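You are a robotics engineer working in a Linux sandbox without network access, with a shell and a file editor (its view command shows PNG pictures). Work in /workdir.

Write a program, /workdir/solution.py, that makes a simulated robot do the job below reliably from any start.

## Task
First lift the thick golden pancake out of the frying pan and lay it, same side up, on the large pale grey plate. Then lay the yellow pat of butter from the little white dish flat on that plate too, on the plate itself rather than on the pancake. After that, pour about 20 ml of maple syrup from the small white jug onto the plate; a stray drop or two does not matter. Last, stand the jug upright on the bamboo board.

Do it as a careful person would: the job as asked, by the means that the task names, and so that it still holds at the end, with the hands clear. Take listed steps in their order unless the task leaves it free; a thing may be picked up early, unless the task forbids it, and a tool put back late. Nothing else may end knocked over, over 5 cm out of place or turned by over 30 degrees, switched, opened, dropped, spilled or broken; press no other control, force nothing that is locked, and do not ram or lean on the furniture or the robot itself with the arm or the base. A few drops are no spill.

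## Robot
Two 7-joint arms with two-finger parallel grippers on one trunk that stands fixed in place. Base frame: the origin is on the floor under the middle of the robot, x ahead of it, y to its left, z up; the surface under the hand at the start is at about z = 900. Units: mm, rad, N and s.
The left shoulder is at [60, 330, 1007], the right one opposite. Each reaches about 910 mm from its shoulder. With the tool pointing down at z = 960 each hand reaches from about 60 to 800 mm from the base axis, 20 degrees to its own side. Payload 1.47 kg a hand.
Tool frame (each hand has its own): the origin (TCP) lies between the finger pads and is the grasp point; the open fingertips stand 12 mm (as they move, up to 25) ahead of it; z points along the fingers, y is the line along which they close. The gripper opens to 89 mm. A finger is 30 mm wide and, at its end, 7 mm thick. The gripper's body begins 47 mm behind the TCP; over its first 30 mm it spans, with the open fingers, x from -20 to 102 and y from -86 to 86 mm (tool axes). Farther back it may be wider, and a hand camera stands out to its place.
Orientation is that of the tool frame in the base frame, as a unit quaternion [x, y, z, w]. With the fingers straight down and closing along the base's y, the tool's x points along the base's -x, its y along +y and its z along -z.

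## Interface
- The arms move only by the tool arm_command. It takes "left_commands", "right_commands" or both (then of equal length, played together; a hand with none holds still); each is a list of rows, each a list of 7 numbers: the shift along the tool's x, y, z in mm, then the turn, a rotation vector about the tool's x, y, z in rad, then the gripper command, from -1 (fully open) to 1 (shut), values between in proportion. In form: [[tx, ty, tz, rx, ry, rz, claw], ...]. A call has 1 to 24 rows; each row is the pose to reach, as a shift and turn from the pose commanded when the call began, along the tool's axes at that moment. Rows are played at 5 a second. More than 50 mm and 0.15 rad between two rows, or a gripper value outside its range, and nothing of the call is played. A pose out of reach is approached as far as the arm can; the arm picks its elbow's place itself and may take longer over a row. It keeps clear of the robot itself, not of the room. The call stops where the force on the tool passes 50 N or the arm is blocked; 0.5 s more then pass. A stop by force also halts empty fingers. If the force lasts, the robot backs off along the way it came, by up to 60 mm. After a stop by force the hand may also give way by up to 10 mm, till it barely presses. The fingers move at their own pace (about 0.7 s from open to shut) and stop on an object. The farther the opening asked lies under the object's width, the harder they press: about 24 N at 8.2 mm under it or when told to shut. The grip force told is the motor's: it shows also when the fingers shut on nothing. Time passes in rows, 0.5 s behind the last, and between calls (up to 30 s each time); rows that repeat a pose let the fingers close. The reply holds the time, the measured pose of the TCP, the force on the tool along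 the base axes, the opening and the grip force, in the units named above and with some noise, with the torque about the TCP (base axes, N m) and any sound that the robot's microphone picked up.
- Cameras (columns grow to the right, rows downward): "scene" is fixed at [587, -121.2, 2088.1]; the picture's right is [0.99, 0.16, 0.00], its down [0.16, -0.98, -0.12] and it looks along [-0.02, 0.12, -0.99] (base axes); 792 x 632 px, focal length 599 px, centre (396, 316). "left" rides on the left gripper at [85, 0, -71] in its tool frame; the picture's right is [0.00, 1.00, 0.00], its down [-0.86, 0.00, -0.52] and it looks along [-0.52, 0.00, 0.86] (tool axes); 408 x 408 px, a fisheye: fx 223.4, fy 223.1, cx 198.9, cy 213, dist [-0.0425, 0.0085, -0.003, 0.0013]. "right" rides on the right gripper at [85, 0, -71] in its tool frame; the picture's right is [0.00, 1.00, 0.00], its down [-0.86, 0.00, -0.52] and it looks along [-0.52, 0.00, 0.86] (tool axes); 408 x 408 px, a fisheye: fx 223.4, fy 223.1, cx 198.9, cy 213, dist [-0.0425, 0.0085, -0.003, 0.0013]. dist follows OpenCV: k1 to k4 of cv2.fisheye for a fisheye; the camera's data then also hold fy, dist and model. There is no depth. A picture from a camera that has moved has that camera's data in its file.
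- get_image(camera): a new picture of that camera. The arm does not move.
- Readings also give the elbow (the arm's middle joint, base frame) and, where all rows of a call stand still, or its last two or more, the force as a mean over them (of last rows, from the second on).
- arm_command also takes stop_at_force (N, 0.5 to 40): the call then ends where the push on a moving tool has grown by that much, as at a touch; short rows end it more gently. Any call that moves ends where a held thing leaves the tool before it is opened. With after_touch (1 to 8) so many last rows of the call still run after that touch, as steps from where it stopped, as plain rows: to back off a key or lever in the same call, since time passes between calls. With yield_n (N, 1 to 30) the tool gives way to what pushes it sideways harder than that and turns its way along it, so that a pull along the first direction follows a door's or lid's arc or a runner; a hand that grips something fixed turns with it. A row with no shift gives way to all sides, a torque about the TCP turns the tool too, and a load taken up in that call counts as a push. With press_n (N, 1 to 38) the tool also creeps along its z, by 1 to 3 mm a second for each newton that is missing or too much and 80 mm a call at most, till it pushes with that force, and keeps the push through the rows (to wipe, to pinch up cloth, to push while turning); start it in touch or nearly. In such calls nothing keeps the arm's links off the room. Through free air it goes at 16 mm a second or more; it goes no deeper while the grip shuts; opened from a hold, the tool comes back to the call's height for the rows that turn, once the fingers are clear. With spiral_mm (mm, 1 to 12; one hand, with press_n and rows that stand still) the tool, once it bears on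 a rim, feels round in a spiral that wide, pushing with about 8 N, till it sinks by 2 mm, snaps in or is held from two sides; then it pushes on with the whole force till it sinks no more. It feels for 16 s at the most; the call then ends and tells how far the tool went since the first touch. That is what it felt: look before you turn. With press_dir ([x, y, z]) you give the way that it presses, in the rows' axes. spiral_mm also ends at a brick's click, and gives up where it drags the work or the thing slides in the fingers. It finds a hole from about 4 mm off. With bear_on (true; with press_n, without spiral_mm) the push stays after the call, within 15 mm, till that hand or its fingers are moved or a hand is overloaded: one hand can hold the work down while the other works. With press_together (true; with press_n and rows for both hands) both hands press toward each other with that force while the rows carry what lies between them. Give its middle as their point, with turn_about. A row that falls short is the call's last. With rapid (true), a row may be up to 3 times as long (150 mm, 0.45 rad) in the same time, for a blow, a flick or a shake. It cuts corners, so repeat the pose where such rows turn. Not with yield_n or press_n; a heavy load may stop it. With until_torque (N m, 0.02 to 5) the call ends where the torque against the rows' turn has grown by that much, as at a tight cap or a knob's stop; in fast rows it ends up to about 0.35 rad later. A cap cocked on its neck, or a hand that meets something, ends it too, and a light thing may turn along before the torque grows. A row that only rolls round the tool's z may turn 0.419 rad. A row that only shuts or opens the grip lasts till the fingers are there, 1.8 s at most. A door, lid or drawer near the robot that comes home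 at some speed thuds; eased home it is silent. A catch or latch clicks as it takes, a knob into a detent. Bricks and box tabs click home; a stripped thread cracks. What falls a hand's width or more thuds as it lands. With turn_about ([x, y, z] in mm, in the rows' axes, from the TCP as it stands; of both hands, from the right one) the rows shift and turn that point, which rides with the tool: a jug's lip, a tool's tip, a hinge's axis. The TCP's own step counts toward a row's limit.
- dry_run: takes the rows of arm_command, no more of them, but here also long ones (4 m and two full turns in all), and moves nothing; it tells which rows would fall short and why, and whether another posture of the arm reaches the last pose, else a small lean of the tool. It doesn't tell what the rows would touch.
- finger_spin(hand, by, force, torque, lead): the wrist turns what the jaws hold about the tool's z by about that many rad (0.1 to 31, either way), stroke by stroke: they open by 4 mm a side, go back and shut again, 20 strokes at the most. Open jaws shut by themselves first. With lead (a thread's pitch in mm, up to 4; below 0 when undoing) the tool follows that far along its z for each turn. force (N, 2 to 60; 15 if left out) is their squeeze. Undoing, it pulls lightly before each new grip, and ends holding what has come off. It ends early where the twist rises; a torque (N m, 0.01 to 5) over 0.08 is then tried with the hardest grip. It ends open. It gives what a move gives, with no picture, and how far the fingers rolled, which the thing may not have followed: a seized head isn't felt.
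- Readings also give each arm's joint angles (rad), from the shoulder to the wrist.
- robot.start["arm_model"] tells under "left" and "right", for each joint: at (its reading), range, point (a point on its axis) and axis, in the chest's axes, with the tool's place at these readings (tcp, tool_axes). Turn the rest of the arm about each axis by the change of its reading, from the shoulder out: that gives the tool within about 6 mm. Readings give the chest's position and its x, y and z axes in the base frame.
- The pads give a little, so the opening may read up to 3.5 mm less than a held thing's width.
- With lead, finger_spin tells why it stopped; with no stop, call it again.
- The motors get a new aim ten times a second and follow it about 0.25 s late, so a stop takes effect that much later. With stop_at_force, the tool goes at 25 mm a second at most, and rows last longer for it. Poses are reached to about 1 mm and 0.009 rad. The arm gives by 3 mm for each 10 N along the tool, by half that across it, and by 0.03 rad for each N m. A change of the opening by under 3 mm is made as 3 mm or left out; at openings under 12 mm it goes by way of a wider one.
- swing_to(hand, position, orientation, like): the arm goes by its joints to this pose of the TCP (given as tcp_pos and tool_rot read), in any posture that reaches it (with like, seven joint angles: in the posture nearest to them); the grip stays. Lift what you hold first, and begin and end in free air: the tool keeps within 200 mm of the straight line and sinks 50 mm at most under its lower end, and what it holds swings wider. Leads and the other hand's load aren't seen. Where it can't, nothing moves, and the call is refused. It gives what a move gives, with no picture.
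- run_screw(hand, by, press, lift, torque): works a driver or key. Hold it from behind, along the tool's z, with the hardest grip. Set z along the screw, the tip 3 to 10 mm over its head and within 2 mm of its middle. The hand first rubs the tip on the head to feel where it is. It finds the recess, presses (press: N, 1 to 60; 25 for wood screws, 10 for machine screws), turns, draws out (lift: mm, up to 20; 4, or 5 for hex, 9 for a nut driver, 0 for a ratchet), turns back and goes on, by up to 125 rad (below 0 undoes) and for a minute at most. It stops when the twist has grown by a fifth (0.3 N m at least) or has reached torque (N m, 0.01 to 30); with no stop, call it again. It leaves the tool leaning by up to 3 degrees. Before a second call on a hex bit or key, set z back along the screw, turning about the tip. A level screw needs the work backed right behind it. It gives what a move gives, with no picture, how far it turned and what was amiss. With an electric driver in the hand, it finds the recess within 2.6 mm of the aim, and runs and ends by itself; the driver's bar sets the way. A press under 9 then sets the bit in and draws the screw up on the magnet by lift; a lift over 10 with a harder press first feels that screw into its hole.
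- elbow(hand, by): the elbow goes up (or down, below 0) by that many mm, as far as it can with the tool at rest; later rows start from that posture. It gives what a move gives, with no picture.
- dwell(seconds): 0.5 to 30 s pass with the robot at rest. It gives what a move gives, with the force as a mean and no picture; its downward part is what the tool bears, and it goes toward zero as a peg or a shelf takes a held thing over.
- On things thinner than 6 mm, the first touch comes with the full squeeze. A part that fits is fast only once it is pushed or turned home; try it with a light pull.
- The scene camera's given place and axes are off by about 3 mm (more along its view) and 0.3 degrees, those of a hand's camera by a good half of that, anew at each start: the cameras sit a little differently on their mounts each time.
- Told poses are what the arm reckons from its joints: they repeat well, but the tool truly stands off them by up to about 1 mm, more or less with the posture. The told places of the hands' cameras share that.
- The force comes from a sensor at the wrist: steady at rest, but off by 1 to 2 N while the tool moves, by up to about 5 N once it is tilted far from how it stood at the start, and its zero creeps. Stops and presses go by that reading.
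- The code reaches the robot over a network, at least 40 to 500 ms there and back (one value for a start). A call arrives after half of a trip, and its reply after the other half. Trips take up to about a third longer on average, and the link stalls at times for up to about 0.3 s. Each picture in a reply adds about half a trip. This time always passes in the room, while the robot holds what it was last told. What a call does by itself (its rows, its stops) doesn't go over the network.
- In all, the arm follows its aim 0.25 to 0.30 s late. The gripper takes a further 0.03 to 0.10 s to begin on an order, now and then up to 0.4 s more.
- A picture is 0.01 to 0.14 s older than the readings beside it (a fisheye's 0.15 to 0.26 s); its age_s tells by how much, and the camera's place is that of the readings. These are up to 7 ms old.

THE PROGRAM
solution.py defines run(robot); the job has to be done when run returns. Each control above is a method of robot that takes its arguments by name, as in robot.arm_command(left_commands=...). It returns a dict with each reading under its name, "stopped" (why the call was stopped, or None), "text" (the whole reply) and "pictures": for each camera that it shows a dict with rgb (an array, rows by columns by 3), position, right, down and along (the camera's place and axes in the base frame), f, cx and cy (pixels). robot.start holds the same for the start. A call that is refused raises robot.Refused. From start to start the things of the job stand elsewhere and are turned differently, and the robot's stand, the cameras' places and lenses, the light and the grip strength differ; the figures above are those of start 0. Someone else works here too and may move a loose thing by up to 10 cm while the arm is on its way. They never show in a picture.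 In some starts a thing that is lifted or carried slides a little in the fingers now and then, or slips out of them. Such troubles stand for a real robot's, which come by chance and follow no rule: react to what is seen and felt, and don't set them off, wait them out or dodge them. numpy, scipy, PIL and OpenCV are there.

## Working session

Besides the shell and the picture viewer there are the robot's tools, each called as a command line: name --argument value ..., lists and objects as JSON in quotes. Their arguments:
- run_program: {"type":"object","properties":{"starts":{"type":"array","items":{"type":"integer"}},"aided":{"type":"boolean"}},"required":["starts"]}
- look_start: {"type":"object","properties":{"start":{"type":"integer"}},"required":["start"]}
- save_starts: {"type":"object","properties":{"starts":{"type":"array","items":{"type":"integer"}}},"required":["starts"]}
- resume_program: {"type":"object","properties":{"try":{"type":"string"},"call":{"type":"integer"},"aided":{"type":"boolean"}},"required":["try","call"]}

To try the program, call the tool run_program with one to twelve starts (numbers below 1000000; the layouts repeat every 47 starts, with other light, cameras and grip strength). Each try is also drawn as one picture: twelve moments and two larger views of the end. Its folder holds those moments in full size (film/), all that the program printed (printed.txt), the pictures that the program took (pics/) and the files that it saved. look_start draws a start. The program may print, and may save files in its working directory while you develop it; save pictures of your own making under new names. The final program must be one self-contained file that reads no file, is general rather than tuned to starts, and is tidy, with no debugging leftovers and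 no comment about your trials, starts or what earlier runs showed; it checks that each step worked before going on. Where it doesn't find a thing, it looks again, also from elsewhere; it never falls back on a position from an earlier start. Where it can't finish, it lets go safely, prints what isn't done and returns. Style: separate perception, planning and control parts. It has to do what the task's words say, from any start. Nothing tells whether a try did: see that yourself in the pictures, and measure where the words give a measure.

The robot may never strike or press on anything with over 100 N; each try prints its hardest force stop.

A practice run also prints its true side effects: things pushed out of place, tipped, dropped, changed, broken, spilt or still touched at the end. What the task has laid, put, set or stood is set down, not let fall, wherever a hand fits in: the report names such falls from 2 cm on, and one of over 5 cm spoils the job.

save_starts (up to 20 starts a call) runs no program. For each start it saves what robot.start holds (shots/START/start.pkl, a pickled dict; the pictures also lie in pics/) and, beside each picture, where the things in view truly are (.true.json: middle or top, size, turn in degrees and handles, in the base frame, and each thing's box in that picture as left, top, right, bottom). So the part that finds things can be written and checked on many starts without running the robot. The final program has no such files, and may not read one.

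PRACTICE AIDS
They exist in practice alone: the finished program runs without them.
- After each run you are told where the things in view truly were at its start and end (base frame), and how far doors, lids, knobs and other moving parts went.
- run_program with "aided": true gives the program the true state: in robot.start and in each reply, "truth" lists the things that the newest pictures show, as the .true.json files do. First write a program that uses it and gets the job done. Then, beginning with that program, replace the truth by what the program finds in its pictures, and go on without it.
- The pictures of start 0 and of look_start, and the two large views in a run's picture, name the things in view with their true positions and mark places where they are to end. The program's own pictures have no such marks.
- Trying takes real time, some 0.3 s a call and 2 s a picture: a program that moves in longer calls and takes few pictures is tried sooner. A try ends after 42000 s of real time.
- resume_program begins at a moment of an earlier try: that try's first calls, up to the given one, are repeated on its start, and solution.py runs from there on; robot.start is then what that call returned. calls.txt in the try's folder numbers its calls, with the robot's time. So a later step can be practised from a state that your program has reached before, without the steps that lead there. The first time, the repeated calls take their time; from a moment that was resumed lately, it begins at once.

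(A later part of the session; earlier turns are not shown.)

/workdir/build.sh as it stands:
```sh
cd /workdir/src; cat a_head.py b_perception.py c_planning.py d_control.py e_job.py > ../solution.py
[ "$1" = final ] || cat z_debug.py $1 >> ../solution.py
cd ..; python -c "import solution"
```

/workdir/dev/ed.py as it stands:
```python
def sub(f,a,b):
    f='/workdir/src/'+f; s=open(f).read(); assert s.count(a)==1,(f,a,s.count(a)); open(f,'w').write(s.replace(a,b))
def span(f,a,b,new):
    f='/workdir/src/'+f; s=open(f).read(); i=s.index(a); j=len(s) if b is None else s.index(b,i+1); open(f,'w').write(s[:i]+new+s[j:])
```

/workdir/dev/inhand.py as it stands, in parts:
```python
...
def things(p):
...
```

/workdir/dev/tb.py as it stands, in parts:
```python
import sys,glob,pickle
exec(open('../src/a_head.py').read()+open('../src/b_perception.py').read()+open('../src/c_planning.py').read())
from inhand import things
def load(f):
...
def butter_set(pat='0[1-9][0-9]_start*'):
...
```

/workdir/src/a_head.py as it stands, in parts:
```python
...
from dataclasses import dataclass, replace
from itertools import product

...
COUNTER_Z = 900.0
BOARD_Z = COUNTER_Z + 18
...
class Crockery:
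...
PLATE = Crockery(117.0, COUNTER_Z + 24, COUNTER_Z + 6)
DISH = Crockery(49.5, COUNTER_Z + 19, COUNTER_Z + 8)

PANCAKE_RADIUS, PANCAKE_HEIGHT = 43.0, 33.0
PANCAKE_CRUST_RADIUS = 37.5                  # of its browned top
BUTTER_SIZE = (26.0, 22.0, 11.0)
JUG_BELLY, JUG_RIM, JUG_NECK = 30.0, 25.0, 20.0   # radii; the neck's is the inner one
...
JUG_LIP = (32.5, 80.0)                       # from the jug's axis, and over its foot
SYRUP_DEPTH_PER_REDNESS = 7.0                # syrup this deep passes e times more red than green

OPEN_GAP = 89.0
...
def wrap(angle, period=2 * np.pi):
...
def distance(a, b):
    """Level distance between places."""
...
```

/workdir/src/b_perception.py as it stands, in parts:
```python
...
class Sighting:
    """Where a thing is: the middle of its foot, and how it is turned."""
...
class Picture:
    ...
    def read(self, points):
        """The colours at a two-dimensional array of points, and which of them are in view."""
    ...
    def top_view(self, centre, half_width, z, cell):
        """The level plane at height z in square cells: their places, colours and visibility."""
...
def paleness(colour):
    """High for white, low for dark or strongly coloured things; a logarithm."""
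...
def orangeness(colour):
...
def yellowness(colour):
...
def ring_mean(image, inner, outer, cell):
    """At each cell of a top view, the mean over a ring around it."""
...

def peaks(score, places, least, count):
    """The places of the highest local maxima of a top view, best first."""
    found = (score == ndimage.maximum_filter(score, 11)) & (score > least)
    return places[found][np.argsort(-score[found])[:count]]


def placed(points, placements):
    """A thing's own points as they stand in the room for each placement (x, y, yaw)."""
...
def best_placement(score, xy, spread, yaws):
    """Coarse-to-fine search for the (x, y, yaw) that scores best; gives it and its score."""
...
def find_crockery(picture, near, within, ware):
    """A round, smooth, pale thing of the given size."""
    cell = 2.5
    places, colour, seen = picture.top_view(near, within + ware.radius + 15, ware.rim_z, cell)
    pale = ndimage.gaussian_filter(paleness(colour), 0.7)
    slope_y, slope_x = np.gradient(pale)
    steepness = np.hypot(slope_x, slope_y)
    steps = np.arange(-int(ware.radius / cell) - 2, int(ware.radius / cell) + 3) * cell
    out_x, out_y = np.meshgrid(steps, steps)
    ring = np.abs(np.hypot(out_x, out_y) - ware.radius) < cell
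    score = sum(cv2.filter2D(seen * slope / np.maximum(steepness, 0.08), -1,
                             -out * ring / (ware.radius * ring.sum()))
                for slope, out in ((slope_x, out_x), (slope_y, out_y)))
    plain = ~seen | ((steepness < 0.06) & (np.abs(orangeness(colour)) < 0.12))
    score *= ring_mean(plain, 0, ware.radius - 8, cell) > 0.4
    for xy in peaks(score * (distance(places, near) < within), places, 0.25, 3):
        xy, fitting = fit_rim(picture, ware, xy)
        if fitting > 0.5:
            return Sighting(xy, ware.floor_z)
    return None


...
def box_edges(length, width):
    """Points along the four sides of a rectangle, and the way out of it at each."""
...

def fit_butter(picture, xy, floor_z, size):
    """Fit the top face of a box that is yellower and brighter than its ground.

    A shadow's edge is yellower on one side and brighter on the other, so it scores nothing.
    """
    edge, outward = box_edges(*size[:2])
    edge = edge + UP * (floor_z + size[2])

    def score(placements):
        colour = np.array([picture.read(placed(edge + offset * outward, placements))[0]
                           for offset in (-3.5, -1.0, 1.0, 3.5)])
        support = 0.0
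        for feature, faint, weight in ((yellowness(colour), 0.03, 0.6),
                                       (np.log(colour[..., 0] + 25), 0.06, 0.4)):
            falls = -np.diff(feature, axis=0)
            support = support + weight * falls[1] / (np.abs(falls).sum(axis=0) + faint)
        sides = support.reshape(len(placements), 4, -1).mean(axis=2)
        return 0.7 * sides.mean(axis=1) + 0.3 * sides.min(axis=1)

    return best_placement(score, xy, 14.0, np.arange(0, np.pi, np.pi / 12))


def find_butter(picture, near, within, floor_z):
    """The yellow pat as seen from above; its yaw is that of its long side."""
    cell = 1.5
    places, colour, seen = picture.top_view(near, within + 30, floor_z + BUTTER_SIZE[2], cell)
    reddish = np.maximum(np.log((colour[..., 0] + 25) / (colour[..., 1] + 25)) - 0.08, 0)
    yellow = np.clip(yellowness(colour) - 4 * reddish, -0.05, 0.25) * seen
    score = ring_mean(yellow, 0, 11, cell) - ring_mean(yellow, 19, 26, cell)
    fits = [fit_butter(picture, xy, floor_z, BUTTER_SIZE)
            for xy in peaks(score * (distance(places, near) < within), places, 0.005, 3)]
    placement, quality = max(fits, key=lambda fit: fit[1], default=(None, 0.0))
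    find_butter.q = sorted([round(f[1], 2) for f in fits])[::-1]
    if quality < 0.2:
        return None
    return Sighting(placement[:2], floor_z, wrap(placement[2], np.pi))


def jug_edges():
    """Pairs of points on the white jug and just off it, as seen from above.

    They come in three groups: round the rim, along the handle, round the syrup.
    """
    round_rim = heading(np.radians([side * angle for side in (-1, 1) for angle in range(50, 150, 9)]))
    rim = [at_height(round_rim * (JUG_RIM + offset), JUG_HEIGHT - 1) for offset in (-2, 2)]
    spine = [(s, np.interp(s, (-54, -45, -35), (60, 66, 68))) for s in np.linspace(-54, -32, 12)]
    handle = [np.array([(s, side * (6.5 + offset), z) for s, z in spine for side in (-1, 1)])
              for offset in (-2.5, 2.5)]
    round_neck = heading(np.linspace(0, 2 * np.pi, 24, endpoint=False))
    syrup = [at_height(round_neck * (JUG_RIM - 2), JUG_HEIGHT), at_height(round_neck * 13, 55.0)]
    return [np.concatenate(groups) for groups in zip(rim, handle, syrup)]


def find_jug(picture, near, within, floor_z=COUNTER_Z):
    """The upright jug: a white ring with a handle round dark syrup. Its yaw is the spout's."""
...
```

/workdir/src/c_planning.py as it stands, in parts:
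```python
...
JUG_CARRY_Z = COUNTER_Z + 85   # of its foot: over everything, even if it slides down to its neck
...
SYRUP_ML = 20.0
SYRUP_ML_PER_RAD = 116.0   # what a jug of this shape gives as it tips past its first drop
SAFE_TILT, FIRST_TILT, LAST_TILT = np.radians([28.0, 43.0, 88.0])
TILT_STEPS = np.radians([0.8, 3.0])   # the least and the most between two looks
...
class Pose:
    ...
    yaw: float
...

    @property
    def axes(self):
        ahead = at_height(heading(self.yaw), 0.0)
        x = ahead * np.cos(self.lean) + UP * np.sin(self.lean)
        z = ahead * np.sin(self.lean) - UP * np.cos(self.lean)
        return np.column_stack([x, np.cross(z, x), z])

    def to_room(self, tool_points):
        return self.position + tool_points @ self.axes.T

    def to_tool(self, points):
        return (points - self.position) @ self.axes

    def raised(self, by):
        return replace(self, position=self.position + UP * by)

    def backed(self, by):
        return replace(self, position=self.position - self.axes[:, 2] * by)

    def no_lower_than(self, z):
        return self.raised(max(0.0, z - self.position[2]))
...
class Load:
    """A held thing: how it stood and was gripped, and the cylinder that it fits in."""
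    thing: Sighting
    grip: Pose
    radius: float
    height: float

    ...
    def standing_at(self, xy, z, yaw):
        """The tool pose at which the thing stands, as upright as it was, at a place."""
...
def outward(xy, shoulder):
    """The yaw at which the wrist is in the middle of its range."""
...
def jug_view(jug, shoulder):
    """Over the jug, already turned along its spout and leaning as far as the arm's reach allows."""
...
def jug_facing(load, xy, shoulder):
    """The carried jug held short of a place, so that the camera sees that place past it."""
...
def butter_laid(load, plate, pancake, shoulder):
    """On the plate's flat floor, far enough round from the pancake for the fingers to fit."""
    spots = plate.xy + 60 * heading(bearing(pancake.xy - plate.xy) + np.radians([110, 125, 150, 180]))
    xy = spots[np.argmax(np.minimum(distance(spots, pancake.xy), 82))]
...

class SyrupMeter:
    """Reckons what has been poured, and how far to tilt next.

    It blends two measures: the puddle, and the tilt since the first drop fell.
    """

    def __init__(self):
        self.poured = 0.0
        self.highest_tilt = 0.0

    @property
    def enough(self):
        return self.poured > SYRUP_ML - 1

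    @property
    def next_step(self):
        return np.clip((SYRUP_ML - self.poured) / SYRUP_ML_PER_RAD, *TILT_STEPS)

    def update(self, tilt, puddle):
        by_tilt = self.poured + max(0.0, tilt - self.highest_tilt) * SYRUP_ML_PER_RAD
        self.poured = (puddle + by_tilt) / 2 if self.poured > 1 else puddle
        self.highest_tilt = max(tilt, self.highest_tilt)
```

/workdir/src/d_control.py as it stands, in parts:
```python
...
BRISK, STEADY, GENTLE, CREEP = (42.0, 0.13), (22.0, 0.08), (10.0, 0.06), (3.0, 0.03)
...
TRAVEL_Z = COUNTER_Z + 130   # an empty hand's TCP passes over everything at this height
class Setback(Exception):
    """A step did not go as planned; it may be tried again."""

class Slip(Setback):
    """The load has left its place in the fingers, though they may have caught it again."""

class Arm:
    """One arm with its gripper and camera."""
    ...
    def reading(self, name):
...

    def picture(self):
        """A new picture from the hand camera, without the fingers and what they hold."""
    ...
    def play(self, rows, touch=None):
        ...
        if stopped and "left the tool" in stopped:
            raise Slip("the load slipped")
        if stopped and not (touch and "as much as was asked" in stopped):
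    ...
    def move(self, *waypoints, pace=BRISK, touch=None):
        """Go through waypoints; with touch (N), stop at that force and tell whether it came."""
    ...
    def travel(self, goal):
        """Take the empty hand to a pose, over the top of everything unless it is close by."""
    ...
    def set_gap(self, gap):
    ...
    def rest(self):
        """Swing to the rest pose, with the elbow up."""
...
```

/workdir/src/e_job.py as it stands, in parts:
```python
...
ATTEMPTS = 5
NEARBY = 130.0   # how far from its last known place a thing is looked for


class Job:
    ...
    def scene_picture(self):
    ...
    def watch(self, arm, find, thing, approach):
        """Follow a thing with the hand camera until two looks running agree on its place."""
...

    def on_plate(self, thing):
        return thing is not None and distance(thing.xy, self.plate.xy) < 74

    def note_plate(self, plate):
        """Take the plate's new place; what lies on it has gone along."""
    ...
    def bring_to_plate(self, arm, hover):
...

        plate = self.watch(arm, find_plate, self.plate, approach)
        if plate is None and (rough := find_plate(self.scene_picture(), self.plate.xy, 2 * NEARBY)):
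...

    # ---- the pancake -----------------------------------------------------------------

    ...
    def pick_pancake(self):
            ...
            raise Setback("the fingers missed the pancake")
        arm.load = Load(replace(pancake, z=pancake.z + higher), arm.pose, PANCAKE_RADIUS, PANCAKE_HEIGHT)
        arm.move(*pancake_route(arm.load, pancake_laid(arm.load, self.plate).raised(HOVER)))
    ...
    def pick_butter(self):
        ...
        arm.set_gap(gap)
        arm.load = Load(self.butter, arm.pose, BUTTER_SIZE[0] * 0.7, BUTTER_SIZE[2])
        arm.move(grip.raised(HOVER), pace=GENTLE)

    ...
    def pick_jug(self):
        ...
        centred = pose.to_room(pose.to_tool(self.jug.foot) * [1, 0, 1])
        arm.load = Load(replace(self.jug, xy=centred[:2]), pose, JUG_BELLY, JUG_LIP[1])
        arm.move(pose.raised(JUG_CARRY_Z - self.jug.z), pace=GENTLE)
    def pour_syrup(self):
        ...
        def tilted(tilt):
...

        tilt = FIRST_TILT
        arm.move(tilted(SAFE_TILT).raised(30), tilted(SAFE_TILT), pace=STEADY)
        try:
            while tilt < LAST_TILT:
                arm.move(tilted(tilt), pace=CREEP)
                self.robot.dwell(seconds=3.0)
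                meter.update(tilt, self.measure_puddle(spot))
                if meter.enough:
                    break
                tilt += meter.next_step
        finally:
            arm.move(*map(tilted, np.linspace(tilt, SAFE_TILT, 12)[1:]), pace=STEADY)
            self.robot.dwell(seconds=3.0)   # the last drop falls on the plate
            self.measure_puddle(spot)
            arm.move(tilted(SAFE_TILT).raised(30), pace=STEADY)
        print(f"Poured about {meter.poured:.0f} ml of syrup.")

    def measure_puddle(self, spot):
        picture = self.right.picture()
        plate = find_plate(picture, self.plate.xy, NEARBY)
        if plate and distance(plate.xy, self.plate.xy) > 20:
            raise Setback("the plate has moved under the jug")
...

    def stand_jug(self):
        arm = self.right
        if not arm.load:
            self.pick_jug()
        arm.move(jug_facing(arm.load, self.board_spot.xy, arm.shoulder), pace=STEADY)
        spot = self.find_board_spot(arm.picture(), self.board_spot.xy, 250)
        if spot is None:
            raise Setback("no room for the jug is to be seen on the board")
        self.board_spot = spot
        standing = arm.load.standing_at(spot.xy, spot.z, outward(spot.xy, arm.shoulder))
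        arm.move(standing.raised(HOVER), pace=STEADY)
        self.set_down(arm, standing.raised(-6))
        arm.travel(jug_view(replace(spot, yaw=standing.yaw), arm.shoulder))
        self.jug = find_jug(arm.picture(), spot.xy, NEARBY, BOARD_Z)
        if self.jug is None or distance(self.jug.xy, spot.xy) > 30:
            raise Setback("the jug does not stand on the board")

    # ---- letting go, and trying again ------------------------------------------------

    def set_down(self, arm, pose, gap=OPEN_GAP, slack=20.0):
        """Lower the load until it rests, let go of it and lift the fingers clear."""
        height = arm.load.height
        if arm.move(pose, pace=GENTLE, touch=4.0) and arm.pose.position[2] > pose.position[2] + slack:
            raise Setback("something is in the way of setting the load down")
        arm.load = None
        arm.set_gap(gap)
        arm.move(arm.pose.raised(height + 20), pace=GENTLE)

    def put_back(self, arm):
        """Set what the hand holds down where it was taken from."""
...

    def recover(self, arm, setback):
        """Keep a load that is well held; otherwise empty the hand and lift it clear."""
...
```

```bash
cd /workdir/dev; cp ../src/b_perception.py /tmp/b_old.py; python - <<'E'
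from ed import *
sub('b_perception.py','''def peaks(''','''def rises(image, faint):
    """At each cell, the way in which the image rises: of length one, unless the rise is faint."""
    slope = np.stack(np.gradient(image)[::-1], axis=-1)
    return slope / np.hypot(np.linalg.norm(slope, axis=-1, keepdims=True), faint)


def roundness(rise, radius, cell):
    """At each cell, how well the rises on a circle around it point inward."""
    steps = np.arange(-int(radius / cell) - 2, int(radius / cell) + 3) * cell
    offsets = np.meshgrid(steps, steps)
    ring = np.abs(np.hypot(*offsets) - radius) < 2.5
    return sum(cv2.filter2D(rise[..., axis], -1, -offsets[axis] * ring / (radius * ring.sum()))
               for axis in (0, 1))


def peaks(''')
span('b_perception.py','    pale = ndimage.gaussian_filter(paleness(colour), 0.7)','    for xy in peaks(score * (distance(places, near) < within), places, 0.25, 3)','''    rise = rises(ndimage.gaussian_filter(paleness(colour), 0.7), 0.06) * seen[..., None]
    plain = ~seen | ((np.linalg.norm(rise, axis=-1) < 0.7) & (np.abs(orangeness(colour)) < 0.12))
    score = roundness(rise, ware.radius, cell) * (ring_mean(plain, 0, ware.radius - 8, cell) > 0.4)
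''')
sub('b_perception.py','places, 0.25, 3)','places, 0.2, 3)')
span('b_perception.py','def fit_butter','def jug_edges','''def find_butter(picture, near, within, floor_z):
    """The flat-lying pat; its yaw is that of its long side.

    Glare and shadows change its colour, so it is known by its outline: a rectangle of the
    right size that is brighter or yellower than its ground along all four sides.
    """
    cell = 1.0
    places, colour, seen = picture.top_view(near, within + 30, floor_z + BUTTER_SIZE[2], cell)
    colour = cv2.GaussianBlur(colour, (0, 0), 1.0)
    features = (yellowness(colour), 0.006), (np.log(colour[..., 0] + 25), 0.012)
    edges = [rises(feature, faint) * seen[..., None] for feature, faint in features]
    outline, normals = box_edges(*BUTTER_SIZE[:2])

    def fit(placements):
        cells = ((placed(outline, placements)[..., :2] - places[0, 0]) / cell).astype(np.float32)
        inward = -placed(normals, placements * [0, 0, 1])[..., :2]
        agreement = [(cv2.remap(rise, cells, None, cv2.INTER_LINEAR) * inward).sum(axis=-1)
                     for rise in edges]
        sides = (np.maximum(agreement, 0) ** 3).reshape(2, len(placements), 4, -1).mean(axis=(0, 3))
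        return (sides.mean(axis=1) + sides.min(axis=1)) / 2

    score = roundness(sum(edges) / 2, BUTTER_SIZE[0] / 2, cell)
    fits = [best_placement(fit, xy, 8.0, np.arange(0, np.pi, np.pi / 12))
            for xy in peaks(score * (distance(places, near) < within), places, 0.1, 6)]
    placement, quality = max(fits, key=lambda found: found[1], default=(None, 0.0))
    find_butter.q = [round(f[1], 2) for f in fits]
    if quality < 0.42:
        return None
    return Sighting(placement[:2], floor_z, wrap(placement[2], np.pi))


''')
E
cat > tb3.py <<'E'
from tb import *
O={};exec(open('../src/a_head.py').read()+open('/tmp/b_old.py').read(),O)
for f,P,c,y,ware,g in butter_set(*sys.argv[1:]):
    e=lambda r:r and (np.round(r.xy-c[:2],1).tolist(),round(np.degrees(wrap(r.yaw-y,np.pi))))
    r=find_butter(P,g,ware.radius,ware.floor_z)
    print(f[14:17],f.split('start')[1][:7],'d' if ware is DISH else 'p',e(r),find_butter.q,'old',e(O['find_butter'](P,g,ware.radius,ware.floor_z)))
E
python tb3.py | awk 'NR%3!=1'; python tscene.py | sed 's/ ca .*//' | grep -E "None|[0-9]{3}"; python thand.py plate '01[467]*/p0[0-3]*plate.pkl' | grep -c None;  python thand.py dish '01[467]*/p0*.pkl' | grep -c None
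```

```text
014 0/p014_ d ([-0.1, 1.0], 2) [0.78, 0.26, 0.09, 0.09, 0.12, 0.12] old ([-0.5, 1.1], 2)
014 0/p015_ d ([-0.1, 0.7], 2) [0.75, 0.09, 0.1, 0.11, 0.1] old ([-0.1, 0.7], 1)
014 0/p017_ d ([0.2, 0.5], 2) [0.77, 0.09, 0.1, 0.12] old ([0.0, 0.5], 2)
014 0/p018_ d ([-0.6, 0.9], 2) [0.82, 0.82, 0.1, 0.1, 0.12, 0.13] old ([-0.7, 0.8], 2)
014 0/p020_ d ([0.1, 0.3], 0) [0.71, 0.39, 0.1, 0.1, 0.12, 0.12] old ([-0.2, 0.3], 2)
014 0/p021_ d ([-0.1, 0.7], 2) [0.78, 0.1, 0.07, 0.1, 0.1, 0.14] old ([0.0, 0.7], 2)
014 11/p013 d ([-0.3, 1.0], 2) [0.72, 0.19] old ([-0.2, 0.8], 2)
014 11/p014 d ([-0.1, 0.9], 0) [0.74, 0.11] old ([-0.3, 0.7], 2)
014 13/p014 d ([1.2, 0.2], 0) [0.97, 0.12, 0.12, 0.12, 0.13, 0.09] old ([1.2, 0.3], 0)
014 25/p013 d ([1.2, 1.0], 1) [0.92, 0.12, 0.13, 0.13, 0.13, 0.12] old ([1.1, 0.8], 0)
014 6/p013_ d ([-0.5, 1.3], 2) [0.88, 0.16, 0.14, 0.13, 0.13, 0.12] old ([-0.6, 1.1], 2)
014 6/p014_ d ([-1.5, 1.1], 2) [0.91, 0.12, 0.1, 0.12, 0.12, 0.12] old ([-1.7, 1.0], 2)
016 0/p011_ d ([1.2, -1.3], 2) [0.91, 0.11, 0.11, 0.11, 0.12, 0.14] old ([0.9, -0.7], 1)
016 0/p016_ p ([1.0, 1.0], 9) [0.65, 0.15, 0.14, 0.14, 0.15, 0.13] old ([0.7, 2.2], 3)
016 11/p011 d ([-0.2, 0.2], 2) [0.93, 0.16] old ([0.2, 0.6], 1)
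016 11/p016 p ([1.5, 0.3], 0) [0.62, 0.16, 0.18, 0.14, 0.14, 0.14] old ([1.7, 2.3], 0)
016 13/p011 d ([1.3, 0.0], 0) [0.96, 0.13, 0.12, 0.12, 0.12, 0.12] old ([1.0, 0.1], -1)
016 13/p016 p ([1.4, -0.5], -1) [0.95, 0.27, 0.21, 0.21, 0.17, 0.21] old ([1.1, -0.3], 0)
016 25/p013 d ([-0.1, -2.8], 1) [0.96, 0.09, 0.14, 0.12, 0.11, 0.12] old ([-0.2, -3.2], 2)
016 25/p018 p ([2.1, -0.2], -1) [0.89, 0.19, 0.17, 0.18, 0.16, 0.16] old ([2.1, -0.3], -1)
017 1/p011_ d ([-1.7, -2.7], 0) [0.51] old ([-1.9, -1.7], -4)
017 1/p016_ p ([0.0, -2.7], 0) [0.53, 0.14, 0.13, 0.14, 0.14, 0.17] old None
017 1/p043_ p ([-2.0, -2.5], 0) [0.58, 0.13, 0.2, 0.15, 0.18, 0.11] old None
017 2/p010_ d ([2.2, 1.3], 2) [0.96, 0.1, 0.11, 0.1, 0.16, 0.08] old ([2.1, 1.5], 1)
017 2/p016_ p ([0.9, 2.7], 0) [0.74, 0.15, 0.14, 0.15, 0.13, 0.14] old ([1.3, 2.6], 3)
017 3/p010_ d ([0.3, 1.1], 1) [0.91, 0.09, 0.1, 0.07, 0.08] old ([0.0, 1.5], 2)
017 3/p016_ p ([-1.5, -0.6], 0) [0.83, 0.19, 0.16, 0.14, 0.14, 0.14] old ([-2.2, 1.7], -3)
017 4/p010_ d ([0.0, -1.3], 1) [0.92, 0.12, 0.21] old ([-0.1, -1.2], 1)
017 4/p016_ p ([1.9, -1.2], 0) [0.75, 0.16, 0.17, 0.13, 0.13, 0.15] old ([2.3, 0.1], 0)
017 5/p010_ d ([1.5, -1.9], 2) [0.94, 0.12, 0.08, 0.12, 0.12, 0.11] old ([1.3, -1.7], 1)
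017 5/p016_ p ([1.7, 0.2], 0) [0.91, 0.19, 0.14, 0.16, 0.15, 0.15] old ([1.7, 0.9], 3)
017 7/p010_ d ([3.6, -1.8], 4) [0.69, 0.17, 0.49, 0.2, 0.13, 0.13] old ([4.4, -0.8], 0)
017 7/p016_ p ([4.6, 0.1], 0) [0.61, 0.17, 0.18, 0.14, 0.14, 0.18] old ([3.2, 1.9], 2)
017 8/p010_ d ([0.5, -2.8], 2) [0.97, 0.12, 0.12, 0.13] old ([0.4, -2.6], 2)
017 8/p016_ p ([3.0, -2.9], 2) [0.58, 0.14, 0.14, 0.15, 0.14, 0.14] old ([2.5, -0.6], 1)
017 9/p010_ d ([1.3, -3.3], 2) [0.96, 0.11, 0.21, 0.1, 0.1, 0.21] old ([1.3, -3.2], 1)
017 9/p016_ p ([3.1, -0.2], -1) [0.78, 0.18, 0.16, 0.15, 0.16, 0.14] old ([3.6, 1.2], 1)
2 pl [1 0] di [ 409 -193]
0
0
```

```bash
cd /workdir/dev; sed -i 's/if quality < 0.42:/if quality < 0.36:/' ../src/b_perception.py; cat > ends.py <<'E'
import sys,glob,pickle,numpy as np
from inhand import things
for run in sorted(r for p in sys.argv[1:] for r in glob.glob('/workdir/runs/'+p)):
    T={}
    for f in sorted(glob.glob(run+'/p*.pkl')): T.update(things(pickle.load(open(f,'rb'))))
    b,c,p,j=(T[k] for k in('butter pat','golden pancake','serving plate','syrup jug'))
    d=lambda a,b:round(float(np.linalg.norm(np.subtract(a['centre'],b['centre'])[:2])))
    print(run[14:],'butter r',d(b,p),'to cake',d(b,c),'cornerR',max(round(np.hypot(k[0]-p['centre'][0],k[1]-p['centre'][1])) for k in b['corners']),[k[2] for k in b['corners']],'cake r',d(c,p),c.get('top_z'),'jug',j['centre'],j['tilt'])
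print(b,c) if len(sys.argv)>2 else 0
E
python ends.py '017*' '016*0'
```

```text
016_start0 butter r 62 to cake 87 cornerR 79 [912.0, 912.0, 912.0, 912.0] cake r 42 940.0 jug [305.0, 51.0, 1023.0] 15
017_start1 butter r 59 to cake 89 cornerR 76 [912.0, 912.0, 912.0, 912.0] cake r 46 940.0 jug [420.0, -37.0, 940.0] 0
017_start2 butter r 72 to cake 97 cornerR 87 [912.0, 912.0, 912.0, 912.0] cake r 47 940.0 jug [431.0, -234.0, 1065.0] 132
017_start3 butter r 71 to cake 99 cornerR 86 [912.0, 912.0, 912.0, 912.0] cake r 46 940.0 jug [429.0, -231.0, 1063.0] 132
017_start4 butter r 62 to cake 92 cornerR 78 [912.0, 912.0, 912.0, 912.0] cake r 46 940.0 jug [428.0, -233.0, 1068.0] 132
017_start5 butter r 60 to cake 89 cornerR 77 [912.0, 912.0, 912.0, 912.0] cake r 46 940.0 jug [434.0, -225.0, 1065.0] 129
017_start7 butter r 43 to cake 73 cornerR 59 [912.0, 912.0, 912.0, 912.0] cake r 47 940.0 jug [431.0, -232.0, 1063.0] 132
017_start8 butter r 57 to cake 87 cornerR 73 [912.0, 912.0, 912.0, 912.0] cake r 46 940.0 jug [430.0, -233.0, 1064.0] 132
017_start9 butter r 54 to cake 85 cornerR 71 [912.0, 912.0, 912.0, 912.0] cake r 48 940.0 jug [427.0, -229.0, 1069.0] 125
{'name': 'butter pat', 'centre': [316.0, 122.0, 912.0], 'corners': [[330.0, 131.0, 912.0], [305.0, 135.0, 912.0], [302.0, 113.0, 912.0], [326.0, 110.0, 912.0]], 'top_z': 917.0} {'name': 'golden pancake', 'centre': [399.0, 103.0, 923.0], 'corners': [[433.0, 71.0, 912.0], [422.0, 140.0, 913.0], [367.0, 130.0, 917.0], [371.0, 70.0, 929.0]], 'top_z': 940.0}
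```

```bash
cd /workdir; for s in 1 2 3 4 5 7 8 9; do awk '/sweep_gap<pick_pancake/{f=1} /set_gap<set_down/{f=0} f&&/ gap /{for(i=1;i<=NF;i++) if($i=="gap") printf "%s/%s ", $(i+1),$(i+2)} END{printf " | "}' runs/017_start$s/log.txt; awk '/set_gap<pick_butter/{n++} n==2{f=1} /set_gap<set_down/{if(f)exit} f&&/ gap /{for(i=1;i<=NF;i++) if($i=="gap") printf "%s/%s ", $(i+1),$(i+2)} END{print ""}' runs/017_start$s/log.txt; done; awk '/serve_pancake/{f=1} /serve_butter/{f=0} f&&/ gap /' runs/016_start11/log.txt | cut -c1-130
```

```text
61.5/2.2 56.1/3.1 55.8/2.1 55.8/2.4 55.8/2.3 56.1/3.2  | 25.2/0.8 25.2/1.0 25.2/1.1 25.2/1.3 25.2/0.7 
60.0/2.3 54.0/2.8 53.6/2.8 53.6/2.5 53.6/2.7 54.0/2.9  | 25.5/1.2 25.5/0.5 25.5/1.3 25.5/0.7 25.5/1.3 
60.1/2.1 54.0/2.6 54.0/2.5 54.0/2.6 54.0/2.4 54.0/2.9  | 25.2/1.0 25.2/1.0 25.2/1.3 25.2/1.5 25.2/0.9 
59.8/2.8 54.4/3.0 54.4/2.5 54.1/2.7 54.1/2.4 54.4/3.4  | 23.5/2.0 23.5/0.9 23.1/1.0 23.1/0.7 23.5/2.0 
60.1/2.3 55.6/3.0 55.6/2.9 55.6/2.4 55.6/2.3 55.6/2.9  | 25.6/1.3 25.6/1.0 25.6/1.1 25.6/0.7 25.6/1.3 
58.9/2.5 53.9/2.8 53.9/2.8 53.9/2.6 53.9/2.5 53.9/3.2  | 25.1/1.6 25.1/1.3 25.1/1.1 25.1/1.1 25.1/1.2 
60.0/2.9 54.0/3.4 54.0/2.6 54.0/3.3 54.0/2.5 54.0/2.6  | 25.6/0.9 25.6/0.9 25.6/1.1 25.6/1.0 25.6/1.0 
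59.6/2.6 54.0/3.2 53.6/3.0 53.6/2.3 53.6/2.3 54.0/3.2  | 25.2/1.5 25.2/0.8 25.2/0.7 25.2/0.3 25.2/1.3 
8 17.2 travel<serve_pancake l 804 366 1037 Fz -0.1 gap 88.8 0.0 
10 18.9 travel<serve_pancake l 806 358 1036 Fz -0.2 gap 88.8 0.0 
12 21.3 pick_pancake<serve_pancake l 826 362 1007 Fz -0.5 gap 88.8 0.1 
13 26.2 pick_pancake<serve_pancake l 844 360 962 Fz 0.3 gap 88.8 0.3 ): the force on the tool changed by as much as 
14 27.4 pick_pancake<serve_pancake l 845 359 962 Fz -0.2 gap 88.8 0.2 
15 29.5 sweep_gap<pick_pancake l 841 360 970 Fz -0.3 gap 59.9 2.5 
16 30.9 sweep_gap<pick_pancake l 841 360 972 Fz -0.3 gap 52.9 3.4 
17 34.8 pick_pancake<serve_pancake l 516 110 976 Fz -1.1 gap 52.9 2.0 
18 35.9 approach<bring_to_plate l 516 109 975 Fz -0.7 gap 52.9 2.4 
20 37.9 approach<bring_to_plate l 514 111 975 Fz -0.9 gap 52.9 2.2 
22 41.3 set_down<lay_pancake l 515 110 934 Fz 2.1 gap 53.2 3.3 
23 42.6 set_gap<set_down l 514 110 933 Fz -0.2 gap 88.8 0.2 
24 44.8 set_down<lay_pancake l 514 111 987 Fz -0.3 gap 88.8 0.3 
25 47.6 travel<inspect_plate l 446 114 1042 Fz -0.6 gap 88.8 0.0 
27 49.4 travel<inspect_plate l 446 116 1044 Fz -0.4 gap 88.8 0.1 
```

```bash
cd /workdir/dev; python - <<'E'
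from ed import *
sub('a_head.py','SYRUP_DEPTH_PER_REDNESS = 7.0','SYRUP_DEPTH_PER_REDNESS = 7.9')
sub('a_head.py','from itertools import product','from functools import partial\nfrom itertools import product')
sub('c_planning.py','''SYRUP_ML_PER_RAD = 116.0   # what a jug of this shape gives as it tips past its first drop
''','''SYRUP_ML_PER_RAD = 130.0   # what a jug of this shape gives as it tips past its first drop
AFTERFLOW_ML = 2.4         # still on its way when the puddle is looked at
''')
span('c_planning.py','class SyrupMeter',None,'''class SyrupMeter:
    """Reckons what has been poured, and how much farther to tilt.

    It blends two measures: the puddle, and the tilt since the first drop fell. Tilt counts
    only as far as the puddle grows with it, since the jug may turn back in the fingers.
    """

    def __init__(self):
        self.poured = self.puddle = 0.0

    @property
    def enough(self):
        return self.poured > SYRUP_ML - 1.2

    @property
    def next_step(self):
        return np.clip((SYRUP_ML - self.poured) / SYRUP_ML_PER_RAD, *TILT_STEPS)

    def update(self, step, puddle):
        by_puddle = puddle + AFTERFLOW_ML if puddle else 0.0
        by_tilt = self.poured + np.clip(1.8 * (puddle - self.puddle), 0, step * SYRUP_ML_PER_RAD)
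        self.poured = 0.6 * by_tilt + 0.4 * by_puddle if self.poured else by_puddle
        self.puddle = puddle

''')
sub('c_planning.py','''    grip: Pose
    radius''','''    grip: Pose
    gap: float
    radius''')
f='d_control.py'
span(f,'class Slip','class Arm','''class DeadEnd(Setback):
    """A setback that trying again would not mend."""


''')
sub(f,'raise Slip("the load slipped")','raise Setback("the load slipped")')
sub(f,'''    def picture(self):''','''    @property
    def load_has_slid(self):
        """Whether the fingers have closed in on a narrower part of the load."""
        return self.reading("finger_gap") < self.load.gap - 2.3

    def wait(self, seconds):
        self.reply = self.robot.dwell(seconds=seconds)

    def feels_something(self):
        """Whether the fingers press on anything; the force is noisy, so it is read thrice."""
        forces = []
        for _ in range(3):
            self.wait(0.5)
            forces.append(self.reading("grasp_force"))
        return np.mean(forces) > 0.45 and self.reading("finger_gap") > 4

    def take_up(self, thing, radius, height):
        self.load = Load(thing, self.pose, float(self.reading("finger_gap")), radius, height)

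    def picture(self):''')
f='e_job.py'
span(f,'    def on_plate','    def note_plate','''    def bring(self, name, arm, find, place, approach):
        """Take a load up to a place, wherever that is by now, and give the place."""
        seen = self.watch(arm, find, place, approach)
        if seen is None and (seen := find(self.scene_picture(), place.xy, 2 * NEARBY)):
            approach(seen)
        if seen is None:
            raise Setback(f"the {name} is not to be seen")
        return seen

    def on_plate(self, thing):
        return thing is not None and distance(thing.xy, self.plate.xy) < PLATE_FLOOR_RADIUS

''')
sub('a_head.py','''DISH = Crockery(49.5, COUNTER_Z + 19, COUNTER_Z + 8)
''','''DISH = Crockery(49.5, COUNTER_Z + 19, COUNTER_Z + 8)
PLATE_FLOOR_RADIUS = 78.0
''')
sub('c_planning.py','spots = plate.xy + 60 *','spots = plate.xy + 57 *')
span(f,'        plate = self.watch(arm, find_plate, self.plate, approach)','    # ---- the pancake','''        self.note_plate(self.bring("plate", arm, find_plate, self.plate, approach))

''')
sub(f,'arm.load = Load(replace(pancake, z=pancake.z + higher), arm.pose, PANCAKE_RADIUS, PANCAKE_HEIGHT)','arm.take_up(replace(pancake, z=pancake.z + higher), PANCAKE_RADIUS, PANCAKE_HEIGHT)')
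sub(f,'''        arm.load = Load(self.butter, arm.pose, BUTTER_SIZE[0] * 0.7, BUTTER_SIZE[2])
''','''        if not arm.feels_something():
            arm.set_gap(gap - 3)
            if not arm.feels_something():
                raise Setback("the fingers missed the butter")
        arm.take_up(self.butter, BUTTER_SIZE[0] * 0.7, BUTTER_SIZE[2])
''')
sub(f,'arm.load = Load(replace(self.jug, xy=centred[:2]), pose, JUG_BELLY, JUG_LIP[1])','arm.take_up(replace(self.jug, xy=centred[:2]), JUG_BELLY, JUG_LIP[1])')
span(f,'        tilt = FIRST_TILT\n','    def measure_puddle','''        arm.move(tilted(SAFE_TILT).raised(30), tilted(SAFE_TILT), pace=STEADY)
        tilt, step = SAFE_TILT, FIRST_TILT - SAFE_TILT
        try:
            while not meter.enough:
                if arm.load_has_slid:
                    raise Setback("the jug has slid in the fingers")
                if tilt + step > LAST_TILT:
                    raise DeadEnd("no more syrup comes")
                tilt += step
                arm.move(tilted(tilt), pace=CREEP)
                arm.wait(FLOW_SECONDS)
                meter.update(step, self.measure_puddle(spot))
                step = meter.next_step
        finally:
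            arm.move(*map(tilted, np.linspace(tilt, SAFE_TILT, 12)[1:]), pace=STEADY)
            arm.wait(FLOW_SECONDS)   # the last drop falls on the plate
            arm.move(tilted(SAFE_TILT).raised(30), pace=STEADY)
        print(f"Poured about {meter.poured:.0f} ml of syrup.")

''')
sub(f,'''is looked for
''','''is looked for
FLOW_SECONDS = 3.0
''')
span(f,'    def stand_jug','    # ---- letting go','''    def stand_jug(self):
        arm = self.right
        if self.jug.z < BOARD_Z:
            if not arm.load:
                self.pick_jug()
            self.set_jug_on_board()
        arm.travel(jug_view(self.jug, arm.shoulder))
        jug = find_jug(arm.picture(), self.jug.xy, 30, BOARD_Z)
        if jug is None:
            arm.rest()
            jug = find_jug(self.scene_picture(), self.jug.xy, 30, BOARD_Z)
        if jug is None:
            raise DeadEnd("the jug is not to be seen standing on the board")

    def set_jug_on_board(self):
        arm = self.right

        def approach(spot):
            self.board_spot = spot
            arm.move(jug_facing(arm.load, spot.xy, arm.shoulder), pace=STEADY)

        spot = self.bring("board", arm, self.find_board_spot, self.board_spot, approach)
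        standing = arm.load.standing_at(spot.xy, spot.z, outward(spot.xy, arm.shoulder))
        arm.move(standing.raised(JUG_CARRY_Z - spot.z), pace=STEADY)
        self.set_down(arm, standing.raised(-6), slack=np.inf if arm.load_has_slid else 25.0)
        self.jug = replace(spot, yaw=standing.yaw)

''')
span(f,'    def recover','    def run','''    def recover(self, arm):
        """Keep a load that is well held; otherwise empty the hand and lift it clear."""
        if arm.load and not arm.feels_something():
            arm.load = None
        if arm.load and arm.load_has_slid:
            self.put_back(arm)
        if not arm.load:
            arm.set_gap(OPEN_GAP)
            arm.rise(TRAVEL_Z)

    def attempt(self, name, step, arm):
        for _ in range(ATTEMPTS):
            try:
                step()
                return True
            except (Setback, self.robot.Refused) as setback:
                print(f"Could not {name} at this attempt: {setback}")
                with suppress(Setback, self.robot.Refused):
                    self.recover(arm)
                if isinstance(setback, DeadEnd):
                    break
        return False

''')
sub('a_head.py','from functools import partial\n','')
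E
bash ../build.sh
```

```text
(no output)
```

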